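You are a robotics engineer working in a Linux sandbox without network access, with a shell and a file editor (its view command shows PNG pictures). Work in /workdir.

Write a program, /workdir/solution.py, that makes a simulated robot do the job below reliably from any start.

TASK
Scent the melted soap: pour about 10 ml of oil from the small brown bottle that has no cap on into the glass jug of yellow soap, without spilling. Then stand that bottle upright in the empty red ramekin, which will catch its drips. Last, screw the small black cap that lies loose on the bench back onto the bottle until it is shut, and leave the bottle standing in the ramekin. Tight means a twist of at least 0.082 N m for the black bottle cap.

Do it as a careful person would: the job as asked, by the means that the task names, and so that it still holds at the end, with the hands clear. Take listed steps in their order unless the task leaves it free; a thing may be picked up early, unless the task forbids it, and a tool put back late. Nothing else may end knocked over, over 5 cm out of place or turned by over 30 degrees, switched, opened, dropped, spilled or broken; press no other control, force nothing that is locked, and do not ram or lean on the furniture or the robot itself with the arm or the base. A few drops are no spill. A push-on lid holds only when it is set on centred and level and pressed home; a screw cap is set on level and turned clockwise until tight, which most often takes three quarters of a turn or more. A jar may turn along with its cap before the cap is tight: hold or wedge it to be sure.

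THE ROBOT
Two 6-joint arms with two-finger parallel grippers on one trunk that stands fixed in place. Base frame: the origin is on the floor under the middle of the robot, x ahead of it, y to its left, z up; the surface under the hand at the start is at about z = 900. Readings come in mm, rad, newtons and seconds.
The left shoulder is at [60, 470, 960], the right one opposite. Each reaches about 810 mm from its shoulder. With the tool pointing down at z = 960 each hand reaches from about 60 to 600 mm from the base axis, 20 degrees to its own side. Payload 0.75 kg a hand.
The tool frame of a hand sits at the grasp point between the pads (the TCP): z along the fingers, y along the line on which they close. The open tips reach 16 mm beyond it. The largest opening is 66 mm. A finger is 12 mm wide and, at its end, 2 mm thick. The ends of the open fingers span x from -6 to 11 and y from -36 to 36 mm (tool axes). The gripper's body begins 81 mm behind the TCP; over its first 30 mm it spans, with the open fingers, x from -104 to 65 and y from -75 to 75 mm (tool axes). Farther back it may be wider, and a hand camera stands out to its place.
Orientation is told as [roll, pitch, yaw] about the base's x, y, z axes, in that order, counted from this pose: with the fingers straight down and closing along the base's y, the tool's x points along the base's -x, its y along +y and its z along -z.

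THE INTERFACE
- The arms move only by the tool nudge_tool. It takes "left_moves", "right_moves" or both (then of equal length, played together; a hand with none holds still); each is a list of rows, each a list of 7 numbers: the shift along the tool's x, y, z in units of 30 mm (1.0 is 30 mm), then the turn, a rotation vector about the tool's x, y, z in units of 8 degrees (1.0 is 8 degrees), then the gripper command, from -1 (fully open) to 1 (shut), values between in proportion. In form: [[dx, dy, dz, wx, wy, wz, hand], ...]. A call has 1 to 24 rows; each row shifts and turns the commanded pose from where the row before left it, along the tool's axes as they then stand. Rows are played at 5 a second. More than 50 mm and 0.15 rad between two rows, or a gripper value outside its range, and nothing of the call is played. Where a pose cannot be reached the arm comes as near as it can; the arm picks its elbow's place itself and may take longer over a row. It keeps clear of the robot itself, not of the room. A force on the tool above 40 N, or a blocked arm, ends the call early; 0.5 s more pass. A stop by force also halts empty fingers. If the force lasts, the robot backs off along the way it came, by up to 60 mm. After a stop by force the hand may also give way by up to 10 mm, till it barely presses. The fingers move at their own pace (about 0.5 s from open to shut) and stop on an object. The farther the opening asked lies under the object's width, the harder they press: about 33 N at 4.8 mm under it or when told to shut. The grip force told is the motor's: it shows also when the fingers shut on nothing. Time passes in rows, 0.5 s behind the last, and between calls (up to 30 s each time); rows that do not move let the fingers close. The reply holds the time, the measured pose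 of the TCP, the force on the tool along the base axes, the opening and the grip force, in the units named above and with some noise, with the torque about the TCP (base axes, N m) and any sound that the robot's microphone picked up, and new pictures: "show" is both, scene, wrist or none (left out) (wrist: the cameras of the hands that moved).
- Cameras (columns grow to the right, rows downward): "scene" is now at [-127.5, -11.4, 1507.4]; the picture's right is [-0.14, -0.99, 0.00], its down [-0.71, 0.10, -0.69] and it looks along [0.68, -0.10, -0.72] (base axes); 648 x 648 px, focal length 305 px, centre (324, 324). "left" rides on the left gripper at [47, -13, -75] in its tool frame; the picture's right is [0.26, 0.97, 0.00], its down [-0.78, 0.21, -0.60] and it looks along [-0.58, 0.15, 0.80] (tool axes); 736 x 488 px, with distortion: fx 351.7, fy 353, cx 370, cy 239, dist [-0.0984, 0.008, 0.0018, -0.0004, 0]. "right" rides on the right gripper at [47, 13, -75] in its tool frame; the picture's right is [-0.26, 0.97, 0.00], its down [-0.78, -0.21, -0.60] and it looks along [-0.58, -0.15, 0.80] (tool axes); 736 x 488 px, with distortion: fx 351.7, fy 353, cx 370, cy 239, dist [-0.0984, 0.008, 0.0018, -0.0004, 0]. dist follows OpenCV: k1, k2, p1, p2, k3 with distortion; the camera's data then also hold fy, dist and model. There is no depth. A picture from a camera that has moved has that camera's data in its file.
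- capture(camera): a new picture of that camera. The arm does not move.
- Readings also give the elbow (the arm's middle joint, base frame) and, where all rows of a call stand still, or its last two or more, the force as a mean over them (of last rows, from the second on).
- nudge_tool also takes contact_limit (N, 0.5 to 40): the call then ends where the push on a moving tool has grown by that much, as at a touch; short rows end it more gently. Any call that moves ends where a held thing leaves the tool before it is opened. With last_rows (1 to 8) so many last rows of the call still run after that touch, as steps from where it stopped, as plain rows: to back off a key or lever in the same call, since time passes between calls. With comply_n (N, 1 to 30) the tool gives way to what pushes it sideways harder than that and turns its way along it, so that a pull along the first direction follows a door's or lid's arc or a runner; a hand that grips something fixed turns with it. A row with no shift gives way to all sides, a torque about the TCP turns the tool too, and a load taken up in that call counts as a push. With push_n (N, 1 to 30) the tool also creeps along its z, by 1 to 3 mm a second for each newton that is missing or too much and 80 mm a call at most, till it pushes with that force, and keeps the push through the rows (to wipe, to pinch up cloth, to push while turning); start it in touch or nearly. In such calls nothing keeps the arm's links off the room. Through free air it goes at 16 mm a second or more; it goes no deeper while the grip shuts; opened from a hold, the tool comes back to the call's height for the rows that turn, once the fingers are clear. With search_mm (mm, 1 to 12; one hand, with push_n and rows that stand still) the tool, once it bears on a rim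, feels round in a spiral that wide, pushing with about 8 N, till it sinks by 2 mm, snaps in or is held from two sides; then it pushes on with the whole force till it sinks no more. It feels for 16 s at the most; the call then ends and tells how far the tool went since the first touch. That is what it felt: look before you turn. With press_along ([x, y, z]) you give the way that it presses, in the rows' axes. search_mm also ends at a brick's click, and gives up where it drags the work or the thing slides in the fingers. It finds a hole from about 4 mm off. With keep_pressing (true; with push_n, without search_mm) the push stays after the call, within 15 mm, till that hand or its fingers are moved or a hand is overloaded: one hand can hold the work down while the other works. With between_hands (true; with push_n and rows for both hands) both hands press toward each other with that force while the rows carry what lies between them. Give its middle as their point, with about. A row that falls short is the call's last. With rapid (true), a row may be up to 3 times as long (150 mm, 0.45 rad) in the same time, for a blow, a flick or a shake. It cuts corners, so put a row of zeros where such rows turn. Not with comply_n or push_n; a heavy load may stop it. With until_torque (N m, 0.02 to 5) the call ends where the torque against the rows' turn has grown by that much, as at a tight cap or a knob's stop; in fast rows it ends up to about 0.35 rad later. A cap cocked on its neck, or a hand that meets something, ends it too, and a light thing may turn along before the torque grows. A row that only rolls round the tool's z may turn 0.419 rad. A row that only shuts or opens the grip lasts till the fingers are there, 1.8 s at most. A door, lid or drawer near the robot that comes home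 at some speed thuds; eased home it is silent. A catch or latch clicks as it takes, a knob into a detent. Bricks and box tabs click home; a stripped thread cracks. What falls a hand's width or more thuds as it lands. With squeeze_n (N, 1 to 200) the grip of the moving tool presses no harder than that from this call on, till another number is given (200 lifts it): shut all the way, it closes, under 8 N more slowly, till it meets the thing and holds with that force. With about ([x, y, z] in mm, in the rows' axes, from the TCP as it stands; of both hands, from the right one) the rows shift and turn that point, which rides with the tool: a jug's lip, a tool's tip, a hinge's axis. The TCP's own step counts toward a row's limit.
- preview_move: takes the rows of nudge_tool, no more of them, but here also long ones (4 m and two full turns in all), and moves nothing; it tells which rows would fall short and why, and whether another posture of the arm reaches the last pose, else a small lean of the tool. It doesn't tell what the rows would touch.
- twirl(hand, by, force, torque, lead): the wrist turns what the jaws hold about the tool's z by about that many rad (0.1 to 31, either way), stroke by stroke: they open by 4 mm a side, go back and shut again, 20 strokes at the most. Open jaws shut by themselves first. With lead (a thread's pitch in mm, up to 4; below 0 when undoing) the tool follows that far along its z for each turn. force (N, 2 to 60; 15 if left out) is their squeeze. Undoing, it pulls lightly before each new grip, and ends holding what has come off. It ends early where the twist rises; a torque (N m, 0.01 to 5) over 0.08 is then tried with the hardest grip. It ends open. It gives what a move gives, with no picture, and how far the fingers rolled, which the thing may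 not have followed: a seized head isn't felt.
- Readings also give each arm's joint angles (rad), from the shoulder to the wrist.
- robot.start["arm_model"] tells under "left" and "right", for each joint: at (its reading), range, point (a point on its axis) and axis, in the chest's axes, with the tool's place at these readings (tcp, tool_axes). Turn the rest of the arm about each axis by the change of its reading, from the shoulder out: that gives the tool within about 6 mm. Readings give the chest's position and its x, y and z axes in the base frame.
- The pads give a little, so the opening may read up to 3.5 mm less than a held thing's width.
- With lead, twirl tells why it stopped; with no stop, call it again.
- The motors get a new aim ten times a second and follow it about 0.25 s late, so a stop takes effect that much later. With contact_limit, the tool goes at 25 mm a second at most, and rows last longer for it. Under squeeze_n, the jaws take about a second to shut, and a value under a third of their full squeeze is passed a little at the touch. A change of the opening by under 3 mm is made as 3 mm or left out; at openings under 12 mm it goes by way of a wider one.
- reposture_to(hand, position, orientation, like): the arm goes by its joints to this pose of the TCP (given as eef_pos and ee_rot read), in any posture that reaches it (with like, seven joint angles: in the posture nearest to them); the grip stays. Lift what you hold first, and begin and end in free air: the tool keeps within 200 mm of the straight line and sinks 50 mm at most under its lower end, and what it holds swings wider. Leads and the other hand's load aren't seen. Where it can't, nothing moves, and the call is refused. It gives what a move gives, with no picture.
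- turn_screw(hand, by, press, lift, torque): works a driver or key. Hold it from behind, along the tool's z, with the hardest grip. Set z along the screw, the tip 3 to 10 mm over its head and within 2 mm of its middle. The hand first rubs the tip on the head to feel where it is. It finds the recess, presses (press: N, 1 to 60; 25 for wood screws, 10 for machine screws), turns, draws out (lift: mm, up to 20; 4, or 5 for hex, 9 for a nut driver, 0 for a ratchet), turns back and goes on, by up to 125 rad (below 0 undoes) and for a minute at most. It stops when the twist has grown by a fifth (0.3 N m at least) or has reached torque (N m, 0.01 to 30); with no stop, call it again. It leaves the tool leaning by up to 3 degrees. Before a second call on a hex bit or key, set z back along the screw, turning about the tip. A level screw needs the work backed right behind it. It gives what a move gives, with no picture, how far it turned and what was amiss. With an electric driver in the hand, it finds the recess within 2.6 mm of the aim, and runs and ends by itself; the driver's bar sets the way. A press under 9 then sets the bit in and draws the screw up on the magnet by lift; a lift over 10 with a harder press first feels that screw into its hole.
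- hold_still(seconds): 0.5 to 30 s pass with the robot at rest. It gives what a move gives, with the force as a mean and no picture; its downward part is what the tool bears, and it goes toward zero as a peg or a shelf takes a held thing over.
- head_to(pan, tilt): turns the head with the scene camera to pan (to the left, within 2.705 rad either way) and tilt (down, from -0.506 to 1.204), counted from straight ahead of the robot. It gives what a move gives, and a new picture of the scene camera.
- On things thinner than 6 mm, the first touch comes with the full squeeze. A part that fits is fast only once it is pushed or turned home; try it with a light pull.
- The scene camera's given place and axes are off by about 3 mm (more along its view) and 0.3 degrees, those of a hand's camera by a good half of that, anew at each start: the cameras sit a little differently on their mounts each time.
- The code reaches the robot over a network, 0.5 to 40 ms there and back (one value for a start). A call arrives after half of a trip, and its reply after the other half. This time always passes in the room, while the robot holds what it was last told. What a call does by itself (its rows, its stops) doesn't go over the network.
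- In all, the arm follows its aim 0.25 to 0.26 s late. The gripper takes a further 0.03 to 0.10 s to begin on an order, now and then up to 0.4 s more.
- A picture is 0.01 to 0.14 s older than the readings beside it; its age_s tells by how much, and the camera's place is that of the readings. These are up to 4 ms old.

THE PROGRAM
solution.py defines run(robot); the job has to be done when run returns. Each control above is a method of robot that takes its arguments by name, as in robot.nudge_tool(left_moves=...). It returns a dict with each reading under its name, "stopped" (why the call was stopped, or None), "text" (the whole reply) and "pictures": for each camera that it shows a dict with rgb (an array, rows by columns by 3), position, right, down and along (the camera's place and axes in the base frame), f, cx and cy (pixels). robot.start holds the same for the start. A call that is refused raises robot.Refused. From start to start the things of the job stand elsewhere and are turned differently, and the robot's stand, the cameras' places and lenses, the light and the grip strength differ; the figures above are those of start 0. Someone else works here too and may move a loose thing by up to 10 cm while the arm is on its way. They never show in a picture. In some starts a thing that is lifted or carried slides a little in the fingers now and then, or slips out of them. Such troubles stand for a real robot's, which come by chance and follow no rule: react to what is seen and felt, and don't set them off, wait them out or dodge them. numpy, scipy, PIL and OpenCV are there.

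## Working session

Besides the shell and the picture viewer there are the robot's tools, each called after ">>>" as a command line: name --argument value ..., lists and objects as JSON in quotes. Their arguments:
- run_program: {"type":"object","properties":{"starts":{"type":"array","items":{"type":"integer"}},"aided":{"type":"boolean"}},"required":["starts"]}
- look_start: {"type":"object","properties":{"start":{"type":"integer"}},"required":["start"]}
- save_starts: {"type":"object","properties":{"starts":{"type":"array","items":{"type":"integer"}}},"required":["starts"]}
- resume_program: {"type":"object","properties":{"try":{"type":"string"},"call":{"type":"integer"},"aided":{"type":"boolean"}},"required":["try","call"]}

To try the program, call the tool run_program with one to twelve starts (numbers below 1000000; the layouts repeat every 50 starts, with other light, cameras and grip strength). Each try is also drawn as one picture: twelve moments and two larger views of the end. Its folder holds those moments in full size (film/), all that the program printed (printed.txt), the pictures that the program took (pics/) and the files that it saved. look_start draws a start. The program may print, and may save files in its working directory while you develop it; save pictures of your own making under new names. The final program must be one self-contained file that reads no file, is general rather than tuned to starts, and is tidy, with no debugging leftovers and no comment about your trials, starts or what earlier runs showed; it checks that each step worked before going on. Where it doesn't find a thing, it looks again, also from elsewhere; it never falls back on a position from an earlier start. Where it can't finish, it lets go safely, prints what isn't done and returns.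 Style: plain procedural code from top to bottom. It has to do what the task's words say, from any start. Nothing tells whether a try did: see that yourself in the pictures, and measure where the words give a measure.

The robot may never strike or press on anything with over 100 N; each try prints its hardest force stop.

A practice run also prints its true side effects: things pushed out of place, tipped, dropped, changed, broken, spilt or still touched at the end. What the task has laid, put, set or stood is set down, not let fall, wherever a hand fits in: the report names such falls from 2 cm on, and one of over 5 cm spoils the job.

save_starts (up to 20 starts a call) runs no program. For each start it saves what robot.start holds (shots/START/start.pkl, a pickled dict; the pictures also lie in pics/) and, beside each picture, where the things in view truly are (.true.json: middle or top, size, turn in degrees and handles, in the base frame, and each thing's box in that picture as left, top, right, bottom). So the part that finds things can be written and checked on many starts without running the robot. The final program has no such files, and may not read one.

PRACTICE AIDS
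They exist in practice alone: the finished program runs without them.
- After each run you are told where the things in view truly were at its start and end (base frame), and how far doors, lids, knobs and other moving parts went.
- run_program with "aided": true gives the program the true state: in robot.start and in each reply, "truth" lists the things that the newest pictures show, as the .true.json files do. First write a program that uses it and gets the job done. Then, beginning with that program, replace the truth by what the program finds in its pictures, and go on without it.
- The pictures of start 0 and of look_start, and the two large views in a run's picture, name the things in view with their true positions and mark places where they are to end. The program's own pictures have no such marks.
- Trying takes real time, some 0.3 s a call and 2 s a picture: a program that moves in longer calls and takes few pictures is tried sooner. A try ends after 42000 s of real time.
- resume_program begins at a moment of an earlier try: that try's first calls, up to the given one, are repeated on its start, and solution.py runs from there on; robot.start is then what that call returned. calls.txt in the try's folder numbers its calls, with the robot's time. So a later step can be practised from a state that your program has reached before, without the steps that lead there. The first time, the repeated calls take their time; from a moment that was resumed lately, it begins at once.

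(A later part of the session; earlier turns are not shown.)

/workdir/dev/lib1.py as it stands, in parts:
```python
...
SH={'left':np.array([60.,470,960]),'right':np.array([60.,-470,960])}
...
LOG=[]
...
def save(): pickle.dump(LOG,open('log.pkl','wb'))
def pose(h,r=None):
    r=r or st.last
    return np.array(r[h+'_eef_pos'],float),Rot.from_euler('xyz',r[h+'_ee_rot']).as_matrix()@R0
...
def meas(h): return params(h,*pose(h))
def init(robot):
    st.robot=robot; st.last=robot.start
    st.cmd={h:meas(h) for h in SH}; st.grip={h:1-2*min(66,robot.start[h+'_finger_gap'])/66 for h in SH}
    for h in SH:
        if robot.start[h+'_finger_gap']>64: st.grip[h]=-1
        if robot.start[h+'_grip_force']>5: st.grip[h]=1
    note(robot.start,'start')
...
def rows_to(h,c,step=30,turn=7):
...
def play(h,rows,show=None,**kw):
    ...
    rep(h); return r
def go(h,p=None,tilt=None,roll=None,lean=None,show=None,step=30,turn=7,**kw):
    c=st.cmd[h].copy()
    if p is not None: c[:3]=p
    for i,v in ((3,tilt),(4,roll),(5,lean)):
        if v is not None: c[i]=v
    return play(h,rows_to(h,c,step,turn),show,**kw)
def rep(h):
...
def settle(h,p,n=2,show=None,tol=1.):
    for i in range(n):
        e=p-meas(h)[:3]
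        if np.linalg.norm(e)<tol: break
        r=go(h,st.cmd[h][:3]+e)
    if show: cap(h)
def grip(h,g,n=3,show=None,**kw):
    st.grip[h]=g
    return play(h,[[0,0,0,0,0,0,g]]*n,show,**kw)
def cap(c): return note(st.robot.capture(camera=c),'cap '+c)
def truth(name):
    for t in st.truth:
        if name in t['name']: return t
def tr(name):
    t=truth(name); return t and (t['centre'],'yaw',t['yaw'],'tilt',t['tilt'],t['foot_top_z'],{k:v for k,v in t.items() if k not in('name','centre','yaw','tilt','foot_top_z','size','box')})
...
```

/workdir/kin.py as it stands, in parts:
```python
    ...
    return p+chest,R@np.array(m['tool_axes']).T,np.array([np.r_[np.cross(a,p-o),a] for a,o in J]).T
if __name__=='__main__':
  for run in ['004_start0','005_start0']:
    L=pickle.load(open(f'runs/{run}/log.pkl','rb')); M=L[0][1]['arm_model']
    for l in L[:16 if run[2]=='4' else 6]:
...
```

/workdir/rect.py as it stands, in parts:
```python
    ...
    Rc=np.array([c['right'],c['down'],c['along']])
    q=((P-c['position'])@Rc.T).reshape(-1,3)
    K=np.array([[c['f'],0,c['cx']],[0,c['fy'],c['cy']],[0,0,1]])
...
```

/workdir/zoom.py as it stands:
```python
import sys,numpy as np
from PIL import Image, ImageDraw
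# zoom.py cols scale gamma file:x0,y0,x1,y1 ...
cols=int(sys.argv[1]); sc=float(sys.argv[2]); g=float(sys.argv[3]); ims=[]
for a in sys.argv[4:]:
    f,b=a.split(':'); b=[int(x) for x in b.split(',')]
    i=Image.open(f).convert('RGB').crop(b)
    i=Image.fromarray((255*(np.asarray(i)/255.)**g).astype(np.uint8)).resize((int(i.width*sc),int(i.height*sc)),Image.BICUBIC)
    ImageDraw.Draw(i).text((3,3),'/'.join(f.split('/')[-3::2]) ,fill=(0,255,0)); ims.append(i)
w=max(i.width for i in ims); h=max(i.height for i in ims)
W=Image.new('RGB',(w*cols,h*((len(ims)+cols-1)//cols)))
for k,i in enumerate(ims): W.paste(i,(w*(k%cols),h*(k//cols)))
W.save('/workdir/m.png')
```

View /workdir/m.png

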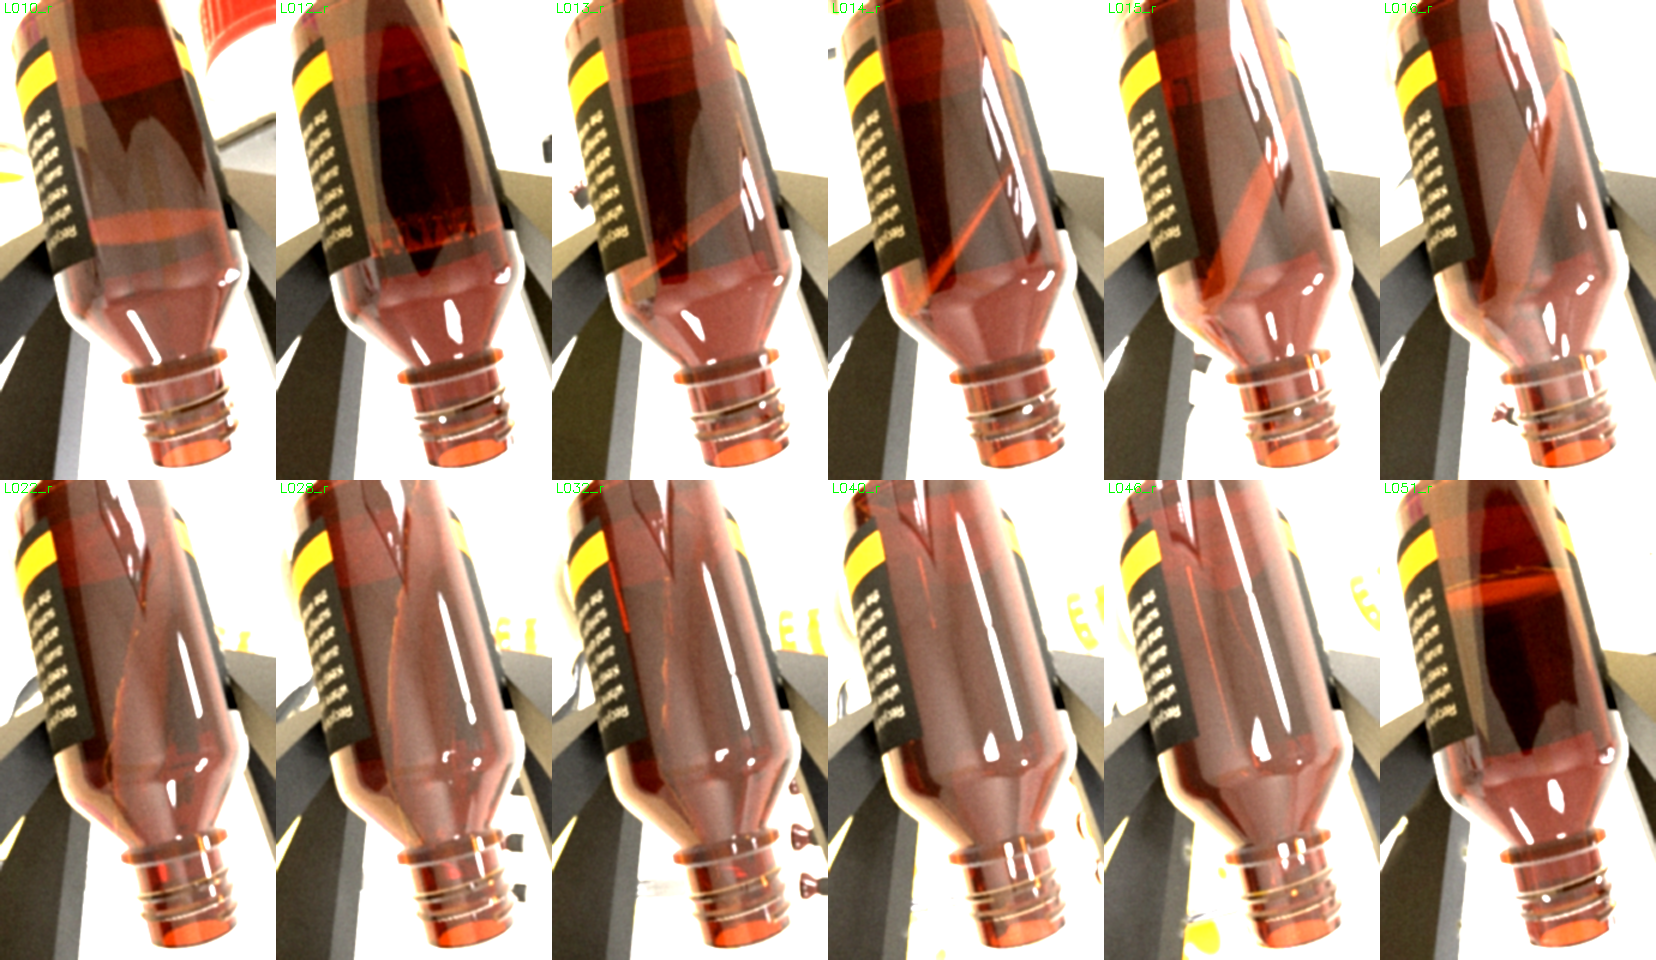

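```bash
cd /workdir; cat > dev/vis.py <<'E'
import numpy as np, cv2
from scipy.spatial.transform import Rotation as Rot
UP=np.array([0,0,1.])
def unit(v): return v/np.linalg.norm(v,axis=-1,keepdims=True)
def cam_axes(cam): return np.array([cam['right'],cam['down'],cam['along']],float)
def project(cam,P):
    q=(np.asarray(P,float)-cam['position'])@cam_axes(cam).T
    z=np.maximum(q[...,2],1.); x=np.clip(q[...,0]/z,-1.7,1.7); y=np.clip(q[...,1]/z,-1.7,1.7)
    if 'dist' in cam:
        k1,k2,p1,p2,k3=cam['dist']; s=x*x+y*y; g=1+s*(k1+s*(k2+s*k3))
        x,y=x*g+2*p1*x*y+p2*(s+2*x*x),y*g+p1*(s+2*y*y)+2*p2*x*y
    return np.stack([cam['f']*x+cam['cx'],cam.get('fy',cam['f'])*y+cam['cy']],-1)
def ray(cam,uv):
    K=np.array([[cam['f'],0,cam['cx']],[0,cam.get('fy',cam['f']),cam['cy']],[0,0,1]])
    n=cv2.undistortPoints(np.asarray(uv,float).reshape(-1,1,2),K,np.asarray(cam.get('dist',np.zeros(5)),float))[:,0]
    return unit(np.c_[n,np.ones(len(n))]@cam_axes(cam)).reshape(np.shape(uv)[:-1]+(3,))
def sample(img,uv,fill=np.nan):
    uv=np.asarray(uv,np.float32); flat=uv.reshape(-1,2)
    pad=(-len(flat))%512; m=np.r_[flat,np.zeros((pad,2),np.float32)].reshape(-1,512,2)
    o=cv2.remap(img,m,None,cv2.INTER_LINEAR,borderMode=cv2.BORDER_CONSTANT,borderValue=(fill,)*4)
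    return o.reshape((-1,)+img.shape[2:])[:len(flat)].reshape(uv.shape[:-1]+img.shape[2:])
def frame(cam,foot,axis):
    d=cam['position']-foot; hc=d@axis; e=d-hc*axis; dist=np.linalg.norm(e); e=e/dist
    return e,np.cross(axis,e),dist,hc
E
cat > prof.py <<'E'
import sys,pickle; sys.path.insert(0,'dev')
from vis import *
from scipy.optimize import least_squares
def load(run,i,c):
    L=pickle.load(open(f'runs/{run}/log.pkl','rb')); cam=dict(L[i][2][c]); cam['rgb']=cv2.imread(f'runs/{run}/L{i:03d}_{c}.png')[...,::-1].copy(); return cam,L[i]
if __name__=='__main__':
    cam,l=load('006_start0',8,'right')
    g=np.log(cam['rgb'].astype(np.float32).mean(-1)+10)
    # body edges by rows
    pts=[]
    lin=cam['rgb'].astype(np.float32).mean(-1)
    for v in range(50,185,6):
        row=lin[v,150:420]; t=(np.median(row[:20])+40)/2
        k=np.where(row<t)[0]; a=k[0]; pts.append((150+a-(t-row[a])/(row[a-1]-row[a]),v,-1))
        if v<135:
            b=k[k<220][-1]; pts.append((150+b+(t-row[b])/(row[b+1]-row[b]),v,1))
    pts=np.array(pts); rays=ray(cam,pts[:,:2])
    def ax(x): return unit(np.array([x[2],x[3],1.]))
    def res(x):
        a=ax(x); n=unit(np.cross(rays,a)); return np.r_[np.abs(n@(np.r_[x[:2],940]-cam['position']))-16.4,x[2:]*0.05]
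    x=least_squares(res,[419,-6,0,0]).x; print(x,np.degrees(x[2:]),res(x).std())
    a=ax(x); c=np.r_[x[:2],940]; e,s,dist,hc=frame(cam,c,a); print(dist,hc)
    H,Y=np.meshgrid(np.arange(50,-50,-.1),np.arange(-25,25,.1),indexing='ij')
    o=sample(cam['rgb'],project(cam,c+H[...,None]*a+Y[...,None]*s),0)
    o=(255*(o/255.)**.6).astype(np.uint8)
    for hh in range(-50,50,5): cv2.line(o,(0,(50-hh)*10),(500,(50-hh)*10),(0,255,0),1); cv2.putText(o,str(hh),(0,(50-hh)*10),0,.4,(0,0,255))
    for y in range(-25,25,5): cv2.line(o,((y+25)*10,0),((y+25)*10,1000),(0,255,0),1)
    cv2.imwrite('m.png',o[...,::-1])
E
python3 prof.py
```

```text
[ 3.45867249e+02 -5.12331737e+01  2.99231039e-02 -4.77251922e-02] [ 1.71446756 -2.73445209] 0.010694086489975434
16.734153427327048 15.665089574489762
```

View /workdir/m.png

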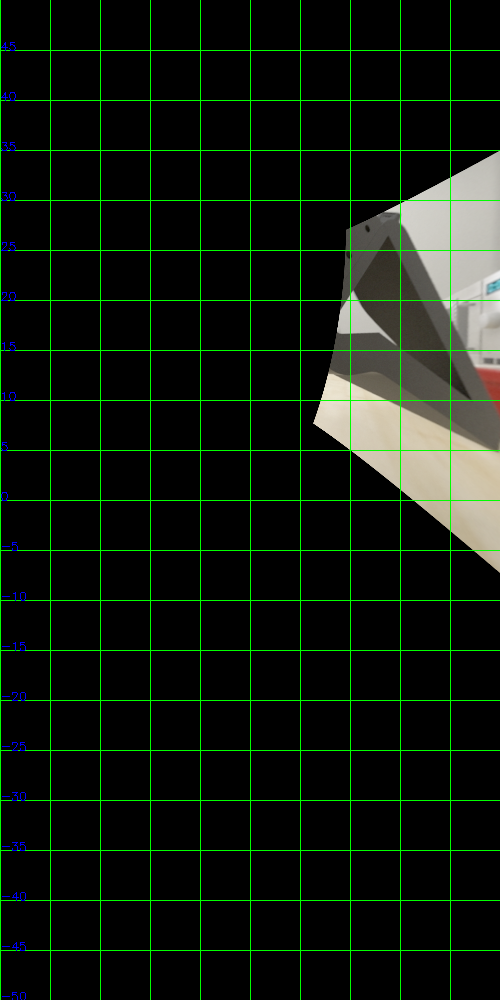

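```bash
cd /workdir; sed -i 's/np.abs(n@(np.r_\[x\[:2\],940\]-cam\[.position.\]))-16.4/sg*pts[:,2]*(n@(np.r_[x[:2],940]-cam["position"]))-16.4/; s/    def ax(x)/    sg=np.sign(np.cross(rays[0],UP)@np.array(cam["right"]))*-1\n    def ax(x)/' prof.py; python3 prof.py
```

```text
[ 4.24869151e+02 -2.54367223e+01 -4.31572196e-03 -6.39538573e-02] [-0.24727265 -3.66428611] 0.25802134343041755
80.81158166649388 17.593311161923793
```

View /workdir/m.png

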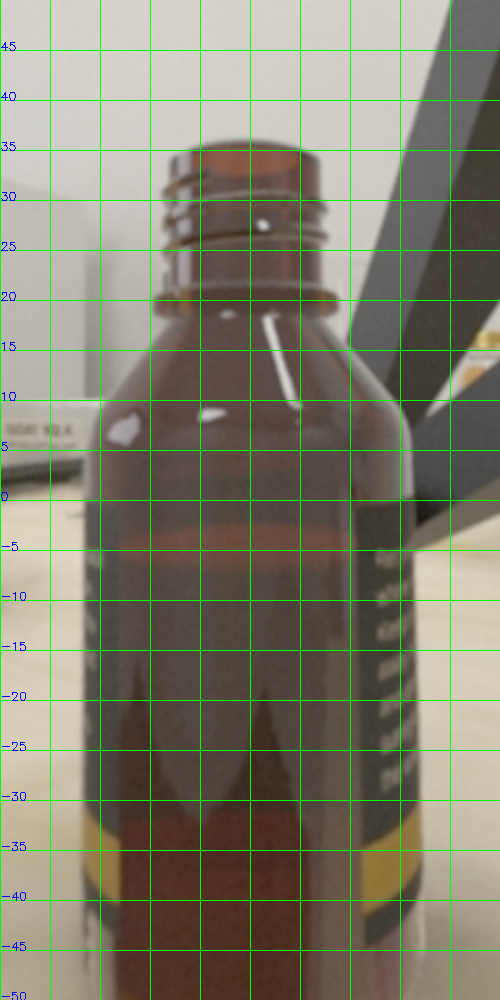

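```bash
cd /workdir; cat >> dev/vis.py <<'E'
def shape(profile,spans,rims,step):
    h,r=np.array(profile,float).T
    hs=np.concatenate([np.linspace(a,b,int((b-a)/step)+2) for a,b in spans])
    return dict(side=np.c_[hs,np.interp(hs,h,r),(np.interp(hs+.3,h,r)-np.interp(hs-.3,h,r))/.6],rims=rims,step=step,height=h[-1])
BOTTLE=shape([(0,14.5),(2,16.3),(49,16.3),(52.5,15.6),(62.5,7.6),(78.6,7.6)],[(4,48),(54,60.5),(66.5,68.5),(76.5,77.3)],[(.4,15.3,-1),(78.5,7.3,1)],1.5)
CAP=shape([(0,11),(16,11)],[(1.5,14)],[(0,11,-1),(15.8,10.6,1)],1.)
def outline(cam,foot,axis,sh):
    e,s,d,hc=frame(cam,foot,axis)
    h,r,slope=sh['side'].T
    c=(r-slope*(h-hc))/d; ok=np.abs(c)<.8
    h,r,slope,c=h[ok,None],r[ok,None],slope[ok,None],c[ok,None]
    P=[];N=[]
    for sign in (-1,1):
        out=c*e+sign*np.sqrt(1-c*c)*s
        P.append(foot+h*axis+r*out); N.append(unit(out-slope*axis))
    for h,r,end in sh['rims']:
        a=np.arange(0,2*np.pi,sh['step']/r)[:,None]; out=np.cos(a)*e+np.sin(a)*s
        keep=(np.cos(a[:,0])-r/d)*np.sign((h-hc)*end)>.25
        p=foot+h*axis+r*out[keep]; n=unit(np.cross(np.cross(axis,out[keep]),p-cam['position']))
        P.append(p); N.append(n*np.sign(np.sum(n*(out[keep]+end*axis),1))[:,None])
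    return np.concatenate(P),np.concatenate(N)
def finger_mask(cam,p,R,gap):
    m=np.zeros(cam['rgb'].shape[:2],np.uint8)
    for sgn in (-1,1):
        pts=[(x*w,sgn*(gap/2+y),z) for z,w,t in ((17,7,4),(-52,30,24)) for x in (-1,1) for y in (-.5,t)]
        pts=np.array(pts); pts=np.concatenate([pts[:4]+(pts[4:]-pts[:4])*k for k in np.linspace(0,1,6)])
        cv2.fillConvexPoly(m,cv2.convexHull(project(cam,p+pts@R.T).astype(np.int32)),1)
    return cv2.dilate(m,np.ones((7,7),np.uint8))>0
def darkness(cam,mask=None):
    g=cv2.GaussianBlur(cam['rgb'].astype(np.float32).mean(-1),(0,0),.7)
    f=-g/np.percentile(g,80)
    if mask is not None: f[mask]=np.nan
    return f
def coarse(cam,feat,foot,axis,sh,offsets,gap=1.5,full=.3):
    P,N=outline(cam,foot,axis,sh); k=max(1,len(P)//70); P,N=P[::k],N[::k]
    Q=P+offsets[:,None]
    d=sample(feat,project(cam,Q-gap*N))-sample(feat,project(cam,Q+gap*N))
    score=np.nansum(np.clip(d/full,-1,1),1)/np.maximum(np.isfinite(d).sum(1),.6*len(P))
    i=np.argmax(score); return foot+offsets[i],score[i]
def refine(cam,feat,foot,axis,sh,sig_pos=(30,30,30),sig_tilt=.07,reach=(3,2,1.5,1,1),least=.1):
    mid0=foot+axis*sh['height']/2; axis0=axis; mid=mid0.copy()
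    for w in reach:
        P,N=outline(cam,mid-axis*sh['height']/2,axis,sh)
        px=np.linalg.norm(mid-cam['position'])/cam['f']; w=max(w,2.5*px)
        t=np.arange(-w-2*px,w+2*px,px/2)
        v=sample(feat,project(cam,P[:,None]+t[:,None]*N[:,None]))
        g=v[:,:-6]-v[:,6:]; t=t[3:-3]; seen=np.isfinite(g).all(1); g=np.nan_to_num(g)
        i=np.clip(g.argmax(1),1,len(t)-2); k=np.arange(len(P)); a,b,c=g[k,i-1],g[k,i],g[k,i+1]
        off=t[i]+px/2*np.clip(.5*(a-c)/np.minimum(a-2*b+c,-1e-6),-1,1)
        good=seen&(b>least)
        A=np.c_[N,np.cross(P-mid,N)]; x=np.zeros(6)
        prior=np.r_[1/np.array(sig_pos,float),[1/sig_tilt]*3]; pull=np.r_[mid0-mid,np.cross(axis,axis0)]
        for scale in (w/2,w/4,px):
            wt=good/(1+((off-A@x)/max(scale,px))**2)/(3*px)
            x=np.linalg.lstsq(np.r_[A*wt[:,None],np.diag(prior)],np.r_[off*wt,pull*prior],rcond=None)[0]
        mid=mid+x[:3]; axis=unit(axis+np.cross(x[3:],axis))
    res=off-A@x; hit=good&(np.abs(res)<max(.5,1.2*px))
    return dict(foot=mid-axis*sh['height']/2,axis=axis,fit=hit.sum()/max(seen.sum(),1),share=hit.mean(),P=P,N=N,res=res,hit=hit,good=good,off=off)
def grid(cam,at,side,depth,step):
    v=unit(at-cam['position']); a=unit(np.cross(v,cam['down'])); b=np.cross(v,a)
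    i,j,k=np.meshgrid(np.arange(-side,side+.1,step),np.arange(-side,side+.1,step),np.linspace(-depth,depth,2*int(depth/8)+1))
    return i.reshape(-1,1)*a+j.reshape(-1,1)*b+k.reshape(-1,1)*v
def draw(cam,f,img=None):
    img=(255*(cam['rgb'][...,::-1]/255.)**.7).astype(np.uint8).copy() if img is None else img
    for p,h,g in zip(project(cam,f['P']),f['hit'],f['good']): cv2.circle(img,(int(round(p[0])),int(round(p[1]))),1,(0,255,0) if h else (0,0,255) if g else (255,0,0),-1)
    return img
E
cat > t1.py <<'E'
from prof import *
import time
np.set_printoptions(suppress=True,precision=2)
ims=[]
for i in (4,8,9,10,16,40):
    cam,l=load('006_start0',i,'right'); p,R=l[4]['right']
    L=pickle.load(open('runs/006_start0/log.pkl','rb')); gap=[x[1]['right_finger_gap'] for x in L[:i+1] if 'right_finger_gap' in x[1]][-1]
    t=[t for t in l[1]['truth'] if 'lemongrass' in t['name']][0]
    t0=time.time()
    m=finger_mask(cam,p,R,gap); feat=darkness(cam,m)
    if i<9: foot,ax=np.array([419,-6,900.]),UP
    else: ax=R@[-.766,0,-.643]; foot=p-44*ax
    foot,sc=coarse(cam,feat,foot,ax,BOTTLE,grid(cam,foot+40*ax,26,24,2))
    f=refine(cam,feat,foot,ax,BOTTLE)
    print(i,round(sc,2),f['fit'].round(2),f['share'].round(2),'mid',f['foot']+39.3*f['axis'],'true',t['centre'],t['tilt'],'axis',np.degrees(np.arcsin(f['axis'])),'tool',R.T@(f['foot']-p),R.T@f['axis'],round(time.time()-t0,2))
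    im=draw(cam,f); im[m]=im[m]//2+np.array([0,0,60],np.uint8); ims.append(im)
    hh=(f['P']-f['foot'])@f['axis']
    print('   ',[(a,f['res'][f['good']&(hh>=a)&(hh<b)].mean().round(2).item()) for a,b in [(0,1),(3,20),(20,35),(35,49),(53,57),(57,61),(66,69),(76,78),(78,80)] if (f['good']&(hh>=a)&(hh<b)).any()])
cv2.imwrite('m.png',cv2.resize(np.vstack([np.hstack(ims[:3]),np.hstack(ims[3:])]),None,fx=.8,fy=.8,interpolation=cv2.INTER_AREA))
E
python3 t1.py
```

```text
4 0.69 0.79 0.34 mid [426.28 -24.82 936.24] true [419.0, -6.0, 939.0] 0 axis [ 1.28 -2.28 87.39] tool [ 78.8  -13.76  54.37] [-0.75 -0.05 -0.66] 0.24
    [(35, -0.09), (53, -0.53), (57, 0.2), (66, 0.42), (76, 0.05), (78, -0.18)]
8 0.88 0.77 0.57 mid [425.01 -24.89 935.27] true [411.0, -3.0, 940.0] 0 axis [ 2.13 -1.5  87.4 ] tool [ 42.96 -14.41  21.23] [-0.77 -0.06 -0.64] 0.17
    [(0, -1.02), (3, -0.1), (20, 0.0), (35, -0.22), (53, -0.39), (57, -0.28), (66, 0.57), (76, 0.1), (78, 0.02)]
9 0.76 0.9 0.47 mid [407.04 -15.87 938.96] true [392.0, 5.0, 941.0] 6 axis [-1.83  1.68 87.52] tool [42.09  0.09 15.73] [-0.77  0.04 -0.64] 0.15
    [(0, -0.5), (3, -0.17), (20, 0.01), (66, 0.02), (76, 0.02), (78, -0.02)]
10 0.72 0.75 0.44 mid [ 410.86  -15.24 1047.68] true [403.0, 2.0, 1065.0] 8 axis [-0.52  3.47 86.49] tool [52.33 -0.27 25.06] [-0.76  0.03 -0.65] 0.15
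    [(3, -0.67), (20, 0.01), (35, -0.01), (76, 1.03), (78, 0.0)]
16 0.77 0.77 0.42 mid [ 611.9   -23.15 1033.57] true [594.0, 1.0, 1035.0] 61 axis [  2.   -62.88  27.03] tool [42.51  0.09 16.14] [-0.76  0.04 -0.64] 0.15
    [(0, -0.67), (3, -0.22), (20, 0.05), (66, 0.28), (76, 0.05), (78, -0.02)]
40 0.73 0.89 0.49 mid [ 616.89  -16.34 1052.79] true [599.0, 7.0, 1053.0] 89 axis [ -5.79 -84.2   -0.26] tool [42.51  0.03 15.75] [-0.76  0.04 -0.65] 0.15
    [(0, -0.36), (3, -0.15), (20, -0.0), (66, 0.29), (76, 0.05), (78, -0.02)]
```

View /workdir/m.png

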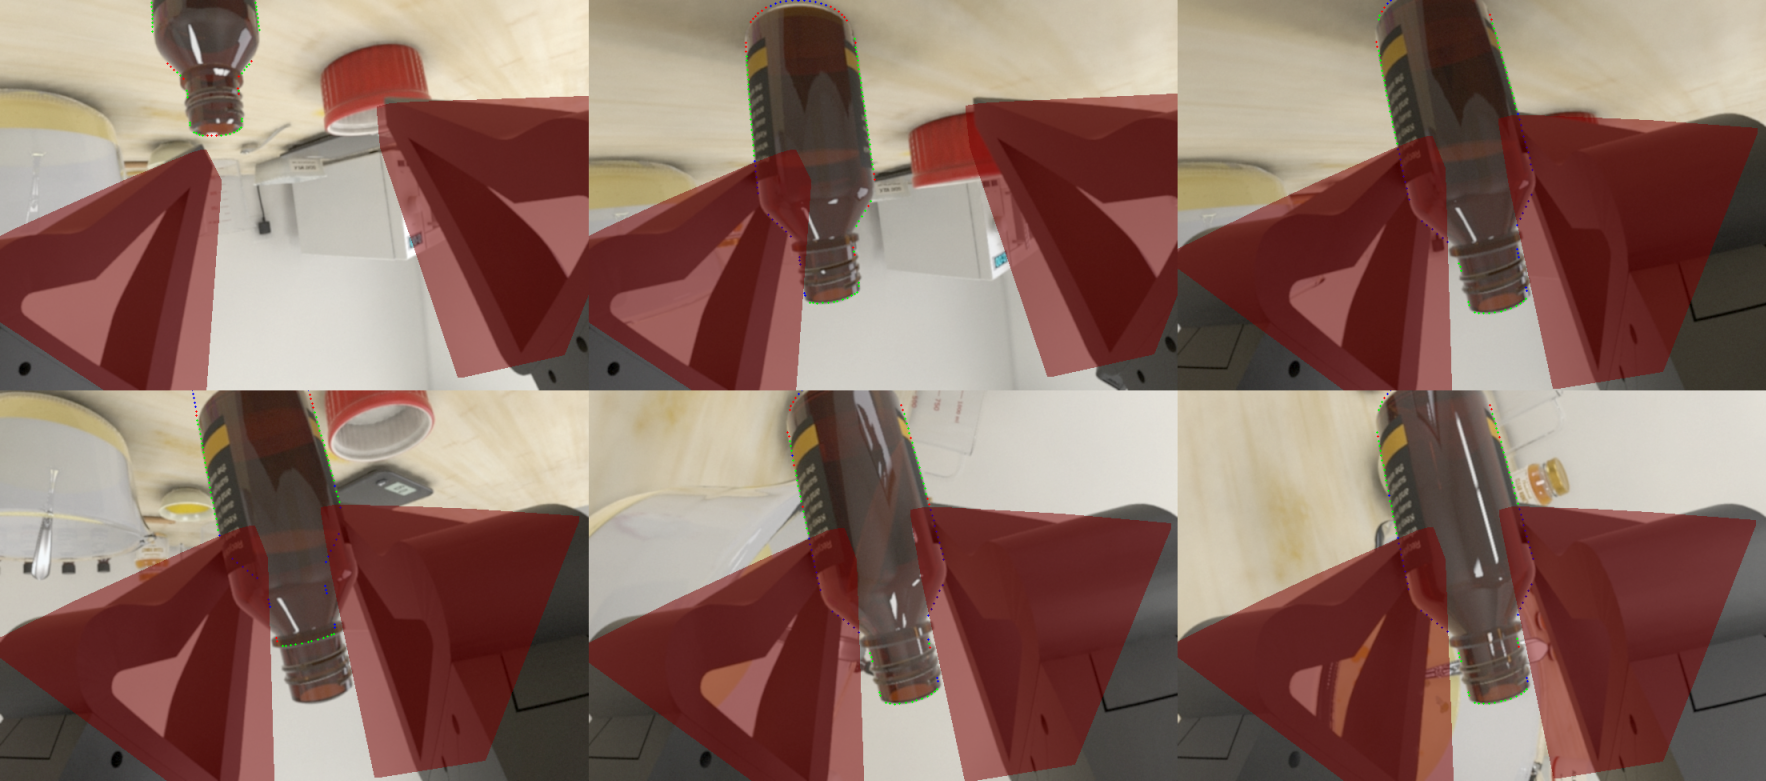

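```bash
cd /workdir; python3 -c "
import pickle,numpy as np
for s in range(50):
    st=pickle.load(open(f'shots/{s}/start.pkl','rb')); c=st['pictures']['scene']
    print(s,c['position'].round(),c['f'],np.round(st['right_eef_pos']),end=' | ' if s%2==0 else '\n')
"; python3 zoom.py 3 0.95 1 $(for i in 12 47 38 32 43 39 27 33 34; do echo shots/$i/pics/000_scene.png:0,110,648,480; done)
```

```text
0 [-128.  -11. 1507.] 304.7 [ 300. -470. 1158.] | 1 [-119.    6. 1524.] 318.4 [ 274. -226. 1215.]
2 [-118.    3. 1526.] 258.6 [ 275. -225. 1215.] | 3 [-120.  -14. 1524.] 291.4 [ 300. -470. 1158.]
4 [-133.  -26. 1504.] 279.6 [ 267. -233. 1215.] | 5 [-123.   -0. 1515.] 244.1 [ 300. -470. 1158.]
6 [-125.    4. 1511.] 247.5 [ 296. -195. 1214.] | 7 [-118.    2. 1528.] 280.0 [ 280. -217. 1215.]
8 [-118.   14. 1529.] 270.2 [ 297. -194. 1213.] | 9 [-120.  -11. 1523.] 336.4 [ 294. -199. 1214.]
10 [-129.    6. 1504.] 258.3 [ 300. -470. 1157.] | 11 [-122.  -14. 1519.] 286.5 [ 269. -374. 1216.]
12 [-124.   11. 1513.] 302.4 [ 300. -470. 1158.] | 13 [-127.  -18. 1510.] 280.3 [ 300. -470. 1157.]
14 [-125.  -10. 1512.] 330.1 [ 300. -470. 1157.] | 15 [-1.200e+02  1.000e+00  1.521e+03] 274.6 [ 296. -195. 1214.]
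16 [-118.    6. 1526.] 267.4 [ 295. -197. 1215.] | 17 [-118.   14. 1530.] 245.0 [ 300. -470. 1158.]
18 [-122.  -14. 1519.] 312.9 [ 264. -237. 1214.] | 19 [-128.    6. 1506.] 245.5 [ 300. -470. 1157.]
20 [-120.    7. 1520.] 302.8 [ 294. -197. 1214.] | 21 [-118.  -11. 1531.] 269.8 [ 286. -210. 1214.]
22 [-122.    0. 1515.] 246.8 [ 301. -470. 1157.] | 23 [-122.    8. 1518.] 287.6 [ 300. -470. 1158.]
24 [-120.   -6. 1517.] 335.7 [ 271. -229. 1214.] | 25 [-126.   -3. 1509.] 257.0 [ 271. -228. 1215.]
26 [-124.  -14. 1514.] 271.6 [ 273. -226. 1215.] | 27 [-117.  -12. 1534.] 242.3 [ 264. -238. 1215.]
28 [-125.  -18. 1514.] 289.8 [ 300. -470. 1157.] | 29 [-123.   -2. 1515.] 325.8 [ 282. -214. 1215.]
30 [-128.   -4. 1506.] 319.2 [ 300. -471. 1157.] | 31 [-120.   -0. 1520.] 295.7 [ 279. -219. 1215.]
32 [-122.   18. 1520.] 250.2 [ 300. -470. 1158.] | 33 [-121.  -11. 1521.] 335.0 [ 296. -196. 1214.]
34 [-122.   21. 1523.] 252.8 [ 300. -471. 1158.] | 35 [-120.   -3. 1520.] 267.4 [ 300. -471. 1157.]
36 [-128.    3. 1505.] 252.6 [ 300. -470. 1157.] | 37 [-127.   -3. 1507.] 334.2 [ 300. -470. 1157.]
38 [-126.   10. 1510.] 243.5 [ 300. -470. 1157.] | 39 [-123.    2. 1515.] 281.0 [ 265. -235. 1216.]
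40 [-124.   20. 1517.] 252.9 [ 301. -470. 1158.] | 41 [-129.   12. 1505.] 311.3 [ 300. -470. 1157.]
42 [-122.    5. 1518.] 333.7 [ 300. -470. 1158.] | 43 [-128.  -35. 1518.] 304.5 [ 283. -308. 1215.]
44 [-128.    4. 1506.] 286.4 [ 291. -203. 1214.] | 45 [-1.180e+02 -1.000e+00  1.527e+03] 318.3 [ 300. -470. 1157.]
46 [-128.    9. 1506.] 335.0 [ 300. -470. 1158.] | 47 [-123.   21. 1521.] 289.6 [ 301. -470. 1158.]
48 [-129.    6. 1503.] 274.4 [ 267. -233. 1214.] | 49 [-118.   -7. 1526.] 275.9 [ 308. -285. 1215.]
```

View /workdir/m.png

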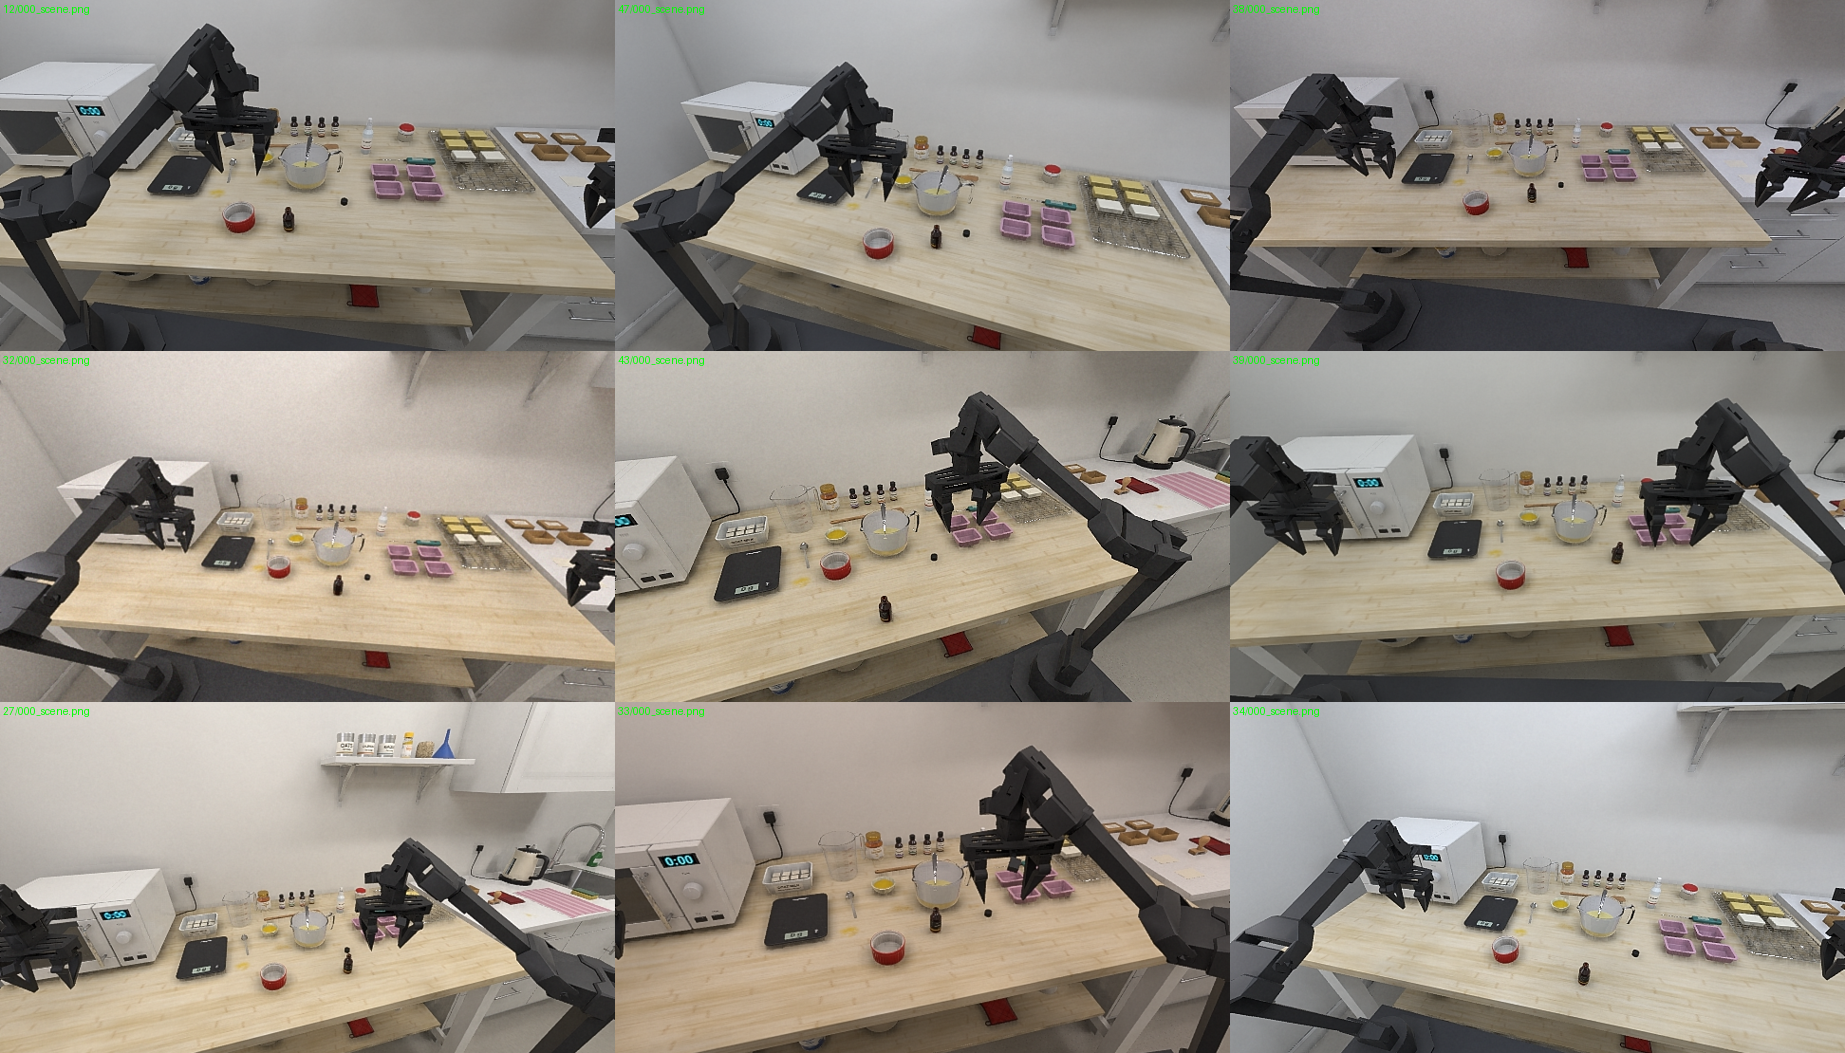

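```bash
cd /workdir; python3 - <<'E'
s=open('dev/vis.py').read()
s=s.replace("""for z,w,t in ((17,7,4),(-52,30,24)) for x in (-1,1) for y in (-.5,t)]""","""for z,w,t0,t1 in ((16.5,6.5,.5,3.5),(-52,29,5,26)) for x in (-1,1) for y in (t0,t1)]""")
s=s.replace("np.ones((7,7),np.uint8)","np.ones((5,5),np.uint8)")
s=s.replace("""BOTTLE=shape([(0,14.5),(2,16.3),(49,16.3),(52.5,15.6),(62.5,7.6),(78.6,7.6)],[(4,48),(54,60.5),(66.5,68.5),(76.5,77.3)],[(.4,15.3,-1),(78.5,7.3,1)],1.5)""",
"""BOTTLE=shape([(0,14.5),(2,16.3),(49,16.3),(52.3,15.4),(62.5,7.8),(78.6,7.65)],[(4,48),(54,60.5),(66.5,68.5),(76.5,77.3)],[(1,15,-1),(78.5,7.3,1)],1.5)""")
open('dev/vis.py','w').write(s)
s=open('dev/lib1.py').read()
s=s.replace("def go(h,p=None,tilt=None,roll=None,lean=None,show=None,step=30,turn=7,**kw):","def go(h,p=None,tilt=None,roll=None,lean=None,show=None,step=30,turn=7,rest=1,**kw):")
s=s.replace("return play(h,rows_to(h,c,step,turn),show,**kw)","return play(h,rows_to(h,c,step,turn)+[[0,0,0,0,0,0,st.grip[h]]]*rest,show,**kw)")
s+='''
def look(h):
    cam=cap(h)['pictures'][h]; p,R=pose(h); cam['mask']=finger_mask(cam,p,R,st.last[h+'_finger_gap']); return cam
def locate(h,sh,foot,axis=UP,side=10,depth=10,cam=None,**kw):
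    cam=cam or look(h); feat=darkness(cam,cam['mask']); p,R=pose(h)
    f0,sc=coarse(cam,feat,foot,axis,sh,grid(cam,foot+axis*sh['height']/2,side,depth,2))
    f=refine(cam,feat,f0,axis,sh,**kw); f['cam']=cam
    print(f"   fit sc={sc:.2f} fit={f['fit']:.2f} sh={f['share']:.2f} foot={f['foot'].round(1)} d={(f['foot']-foot).round(1)} ax={np.degrees(f['axis'][:2]).round(1)} tool={(R.T@(f['foot']-p)).round(1)} {(R.T@f['axis']).round(3)}")
    cv2.imwrite(f'F{len(LOG)-1:03d}_{sh["height"]:.0f}.png',draw(cam,f))
    return f
def out(h,p):
    return unit(np.r_[p[:2]-SH[h][:2],0])
def shift(h,d,**kw): return go(h,st.cmd[h][:3]+d,**kw)
def opening(mm): return 1-2*mm/66
def level(h,up,tilt):
    m=meas(h); o=out(h,m); s=np.cross(UP,o)
    return np.degrees(up@o),np.degrees(up@s)
def take_bottle(h,foot,tilt=55):
    o=out(h,foot); grip(h,-1,1)
    go(h,foot-o*110+UP*130,45,0,0); go(h,foot-o*110+UP*85,rest=2)
    f=locate(h,BOTTLE,foot,side=36,depth=32); b=f['foot']
    go(h,b-o*55+UP*55,tilt,rest=2); f=locate(h,BOTTLE,b,side=14,depth=16); b=f['foot']
    a,s=level(h,f['axis'],tilt); print('level',a,s)
    roll=s/np.sin(np.radians(tilt))*-1
    tgt=lambda f: f['foot']+f['axis']*42-o*3
    go(h,st.cmd[h][:3]+tgt(f)-o*25+UP*3-meas(h)[:3],roll=roll,step=15); f=locate(h,BOTTLE,b,side=8,depth=8)
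    shift(h,tgt(f)-meas(h)[:3],step=12); settle(h,tgt(f),1,tol=2); f=locate(h,BOTTLE,f['foot'],side=6,depth=8)
    p,R=pose(h); off=R.T@(f['foot']-p); ax=R.T@f['axis']; delta=f['foot']-foot
    grip(h,1,3); p,R=pose(h)
    f=locate(h,BOTTLE,p+R@off,R@ax,side=4,depth=4); print(tr('oil bottle'))
    return delta,R.T@(f['foot']-p),R.T@f['axis']
def take_cap(h,foot,tilt=0,lean=0):
    grip(h,opening(50),1)
    go(h,foot+UP*110,tilt,0,lean); go(h,foot+UP*75,rest=2)
    f=locate(h,CAP,foot,side=40,depth=24); print(tr('black bottle cap'))
    tgt=lambda f: f['foot']+UP*19.5
    shift(h,tgt(f)+UP*22-meas(h)[:3],step=15);  f=locate(h,CAP,f['foot'],side=8,depth=8)
    shift(h,tgt(f)+UP*6-meas(h)[:3],step=10);  f=locate(h,CAP,f['foot'],side=6,depth=8)
    settle(h,tgt(f),2); f=locate(h,CAP,f['foot'],side=6,depth=8)
    p,R=pose(h); off=R.T@(f['foot']-p); ax=R.T@f['axis']
    grip(h,1,3,squeeze_n=15); shift(h,UP*40,step=15); p,R=pose(h)
    f=locate(h,CAP,p+R@off,R@ax,side=4,depth=4); print(tr('black bottle cap'))
    return f
'''
open('dev/lib1.py','w').write(s)
E
cat > dev/e4.py <<'E'
def run(robot):
    init(robot); h='right'
    b=np.array(truth('oil bottle')['centre']); b[2]=900
    delta,off,ax=take_bottle(h,b)
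    print('delta',delta)
    shift(h,UP*90,step=15); cap('scene'); r=np.array(truth('ramekin')['centre']); r[2]=911
    p,R=pose(h)
    go(h,r+delta-R@off+UP*70,rest=2); look(h)
    shift(h,-UP*55,step=12); print(tr('oil bottle'),tr('ramekin')); look(h)
    shift(h,-UP*25,step=4,contact_limit=6); look(h); print(tr('oil bottle'))
    grip(h,-1); look(h); print(tr('oil bottle'))
    p,R=pose(h); shift(h,-R[:,2]*70+UP*20,step=15); 
    shift(h,UP*70); cap('scene')
    bt=np.array(truth('oil bottle')['centre']); bt[2]=911
    c=np.array([t for t in st.truth if 'black bottle cap' in t['name'] and t['centre'][2]<920][0]['centre']); c[2]=900
    print(bt,c)
    go(h,bt+UP*140,0,0,0,rest=2); look(h)
    f=locate(h,BOTTLE,bt,side=36,depth=24)
    shift(h,f['foot']+f['axis']*115-meas(h)[:3]); f=locate(h,BOTTLE,f['foot'])
    shift(h,UP*30)
    take_cap(h,c)
    go(h,bt+UP*140)
    shift(h,f['foot']+f['axis']*115-meas(h)[:3]); f=locate(h,BOTTLE,f['foot'])
    save()
E
cat > mk.sh <<'E'
#!/bin/bash
cat /workdir/dev/vis.py /workdir/dev/lib1.py /workdir/dev/$1.py > /workdir/solution.py; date
E
chmod +x mk.sh; ./mk.sh e4
```

```text
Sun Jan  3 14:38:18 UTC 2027
```

>>> run_program --starts '[11]' --aided true

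```text
start 11: the program crashed; ended at 29 s after 25 calls; force stops 0; side effects: none; picture: runs/007_start11/film.png
truly, at the start (base frame, mm): lemongrass oil bottle middle [477.0, -271.0, 939.0], turned -158.0 degrees; glass measuring jug middle [730.0, -302.0, 954.0], turned 112.0 degrees; ramekin middle [431.0, -142.0, 923.0], turned 162.0 degrees; microwave time dial middle [656.0, 384.0, 1046.0], turned to 0.0 degrees (shut 0.0, open 330.0); microwave door middle [659.0, 615.0, 1041.0], turned to 0.0 degrees (shut 0.0, open 100.0); microwave stop button middle [663.0, 407.0, 946.0], slid to -0.0 (shut 0.0, open 2.0); microwave start button middle [667.0, 363.0, 946.0], slid to -0.0 (shut 0.0, open 2.0)
truly, at the end (base frame, mm): lemongrass oil bottle middle [415.0, -155.0, 947.0], turned -140.0 degrees; glass measuring jug middle [730.0, -302.0, 954.0], turned 112.0 degrees; ramekin middle [414.0, -157.0, 923.0], turned 163.0 degrees; kitchen scale tare button middle [595.0, 85.0, 919.0], slid to -0.0 (shut 0.0, open 2.0); microwave time dial middle [656.0, 384.0, 1046.0], turned to 0.0 degrees (shut 0.0, open 330.0); stirring spoon middle [758.0, -281.0, 965.0], turned 173.0 degrees; microwave door middle [659.0, 615.0, 1041.0], turned to 0.0 degrees (shut 0.0, open 100.0); microwave stop button middle [663.0, 407.0, 946.0], slid to -0.0 (shut 0.0, open 2.0); teaspoon middle [731.0, -7.0, 907.0], turned 10.0 degrees; microwave start button middle [667.0, 363.0, 946.0], slid to -0.0 (shut 0.0, open 2.0); small dish middle [803.0, -112.0, 916.0], turned -85.0 degrees
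truly, parts that move: microwave time dial turns from 0 (shut) to 330 (open) degrees: 0 at the start, 0 to 0 on the way, 0 at the end; microwave door turns from 0 (shut) to 100 (open) degrees: 0 at the start, 0 to 0 on the way, 0 at the end; microwave stop button slides from 0 (shut) to 2 (open) mm: -0 at the start, -0 to -0 on the way, -0 at the end; microwave start button slides from 0 (shut) to 2 (open) mm: -0 at the start, -0 to -0 on the way, -0 at the end; kitchen scale tare button slides from 0 (shut) to 2 (open) mm: -0 at the start, -0 to -0 on the way, -0 at the end
7.9   54.6   -0.5    0.2] err=[-2.4  0.5 -0.7 -0.4  0.1  0.2] F=[-11.2, -4.7, -0.1] T=[0.19, -0.29, -0.04] gap=30.6 gf=23.0 q5=[-0.052, -0.089, 0.042]
   fit sc=0.81 fit=0.91 sh=0.70 foot=[ 477.5 -273.   904.5] d=[-1.   0.8 -0.3] ax=[-1.9 -0.2] tool=[33.6  0.9 27.6] [-0.796  0.006 -0.605]
([476.0, -269.0, 940.0], 'yaw', -157.0, 'tilt', 0, [900.0, 979.0], {})
delta [ 0.5004686  -3.31514248  4.61487141]
#13 t=13.1 r m=[ 476.5 -274.5 1020.1   52.5   -0.4    0.1] err=[ -1.    0.9 -18.5  -2.5   0.2   0.1] F=[1.6, 1.6, -11.2] T=[0.06, -0.33, -0.01] gap=30.6 gf=23.5 q5=[0.021, 0.232, -0.028]
#15 t=15.1 r m=[ 428.1 -150.  1025.6   54.5   -0.6   -0.1] err=[-2.5 -3.4 -3.5 -0.5 -0.1 -0.1] F=[-9.1, -8.5, -1.4] T=[-0.24, 0.2, 0.03] gap=30.6 gf=23.1 q5=[-0.012, 0.211, 0.0]
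#17 t=16.9 r m=[ 431.5 -147.6  978.1   55.3   -0.7    0.1] err=[ 0.9 -1.   4.   0.3 -0.2  0.1] F=[1.0, -0.4, 6.6] T=[-0.22, 0.33, -0.04] gap=30.6 gf=23.0 q5=[-0.033, 0.028, 0.021]
([431.0, -142.0, 970.0], 'yaw', -141.0, 'tilt', 1, [930.0, 1010.0], {}) ([431.0, -142.0, 923.0], 'yaw', 162.0, 'tilt', 0, [900.0, 946.0], {})
#19 t=19.0 r m=[ 431.1 -146.1  956.1   55.8   -0.6   -0. ] err=[ 0.5  0.5  7.   0.8 -0.  -0. ] F=[0.9, -0.5, 9.1] T=[-0.33, 0.34, 0.07] gap=30.6 gf=23.1 q5=[0.012, -0.061, -0.024]
([431.0, -141.0, 948.0], 'yaw', -141.0, 'tilt', 1, [908.0, 988.0], {})
#21 t=25.8 r m=[ 432.3 -145.6  960.    56.5   -0.5   -0.1] err=[ 1.7  1.  10.9  1.5  0.1 -0.1] F=[0.0, -1.2, 2.3] T=[-0.26, 0.24, 0.0] gap=61.0 gf=0.0 q5=[0.047, -0.068, -0.056]
([431.0, -140.0, 947.0], 'yaw', -140.0, 'tilt', 0, [908.0, 987.0], {})
#23 t=27.8 r m=[ 387.5 -183.6  998.8   54.    -0.5   -0.1] err=[ 1.   1.3 -8.9 -1.   0.1 -0.1] F=[11.2, 9.4, -4.3] T=[0.26, -0.24, 0.01] gap=65.5 gf=0.0 q5=[-0.021, 0.108, 0.012]
#24 t=29.1 r m=[ 385.7 -184.8 1061.8   53.2   -0.5   -0.1] err=[ -0.8   0.1 -15.9  -1.8   0.1  -0.1] F=[2.5, 2.8, -9.7] T=[0.23, -0.26, -0.01] gap=65.5 gf=0.1 q5=[-0.005, 0.36, -0.003]
Traceback (most recent call last):
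  File "solution.py", line 231, in run
    c=np.array([t for t in st.truth if 'black bottle cap' in t['name'] and t['centre'][2]<920][0]['centre']); c[2]=900
               ~~~~~~~~~~~~~~~~~~~~~~~~~~~~~~~~~~~~~~~~~~~~~~~~~~~~~~~~~~~~~~~~~~~~~~~~~~~~~~~^^^
IndexError: list index out of range
```

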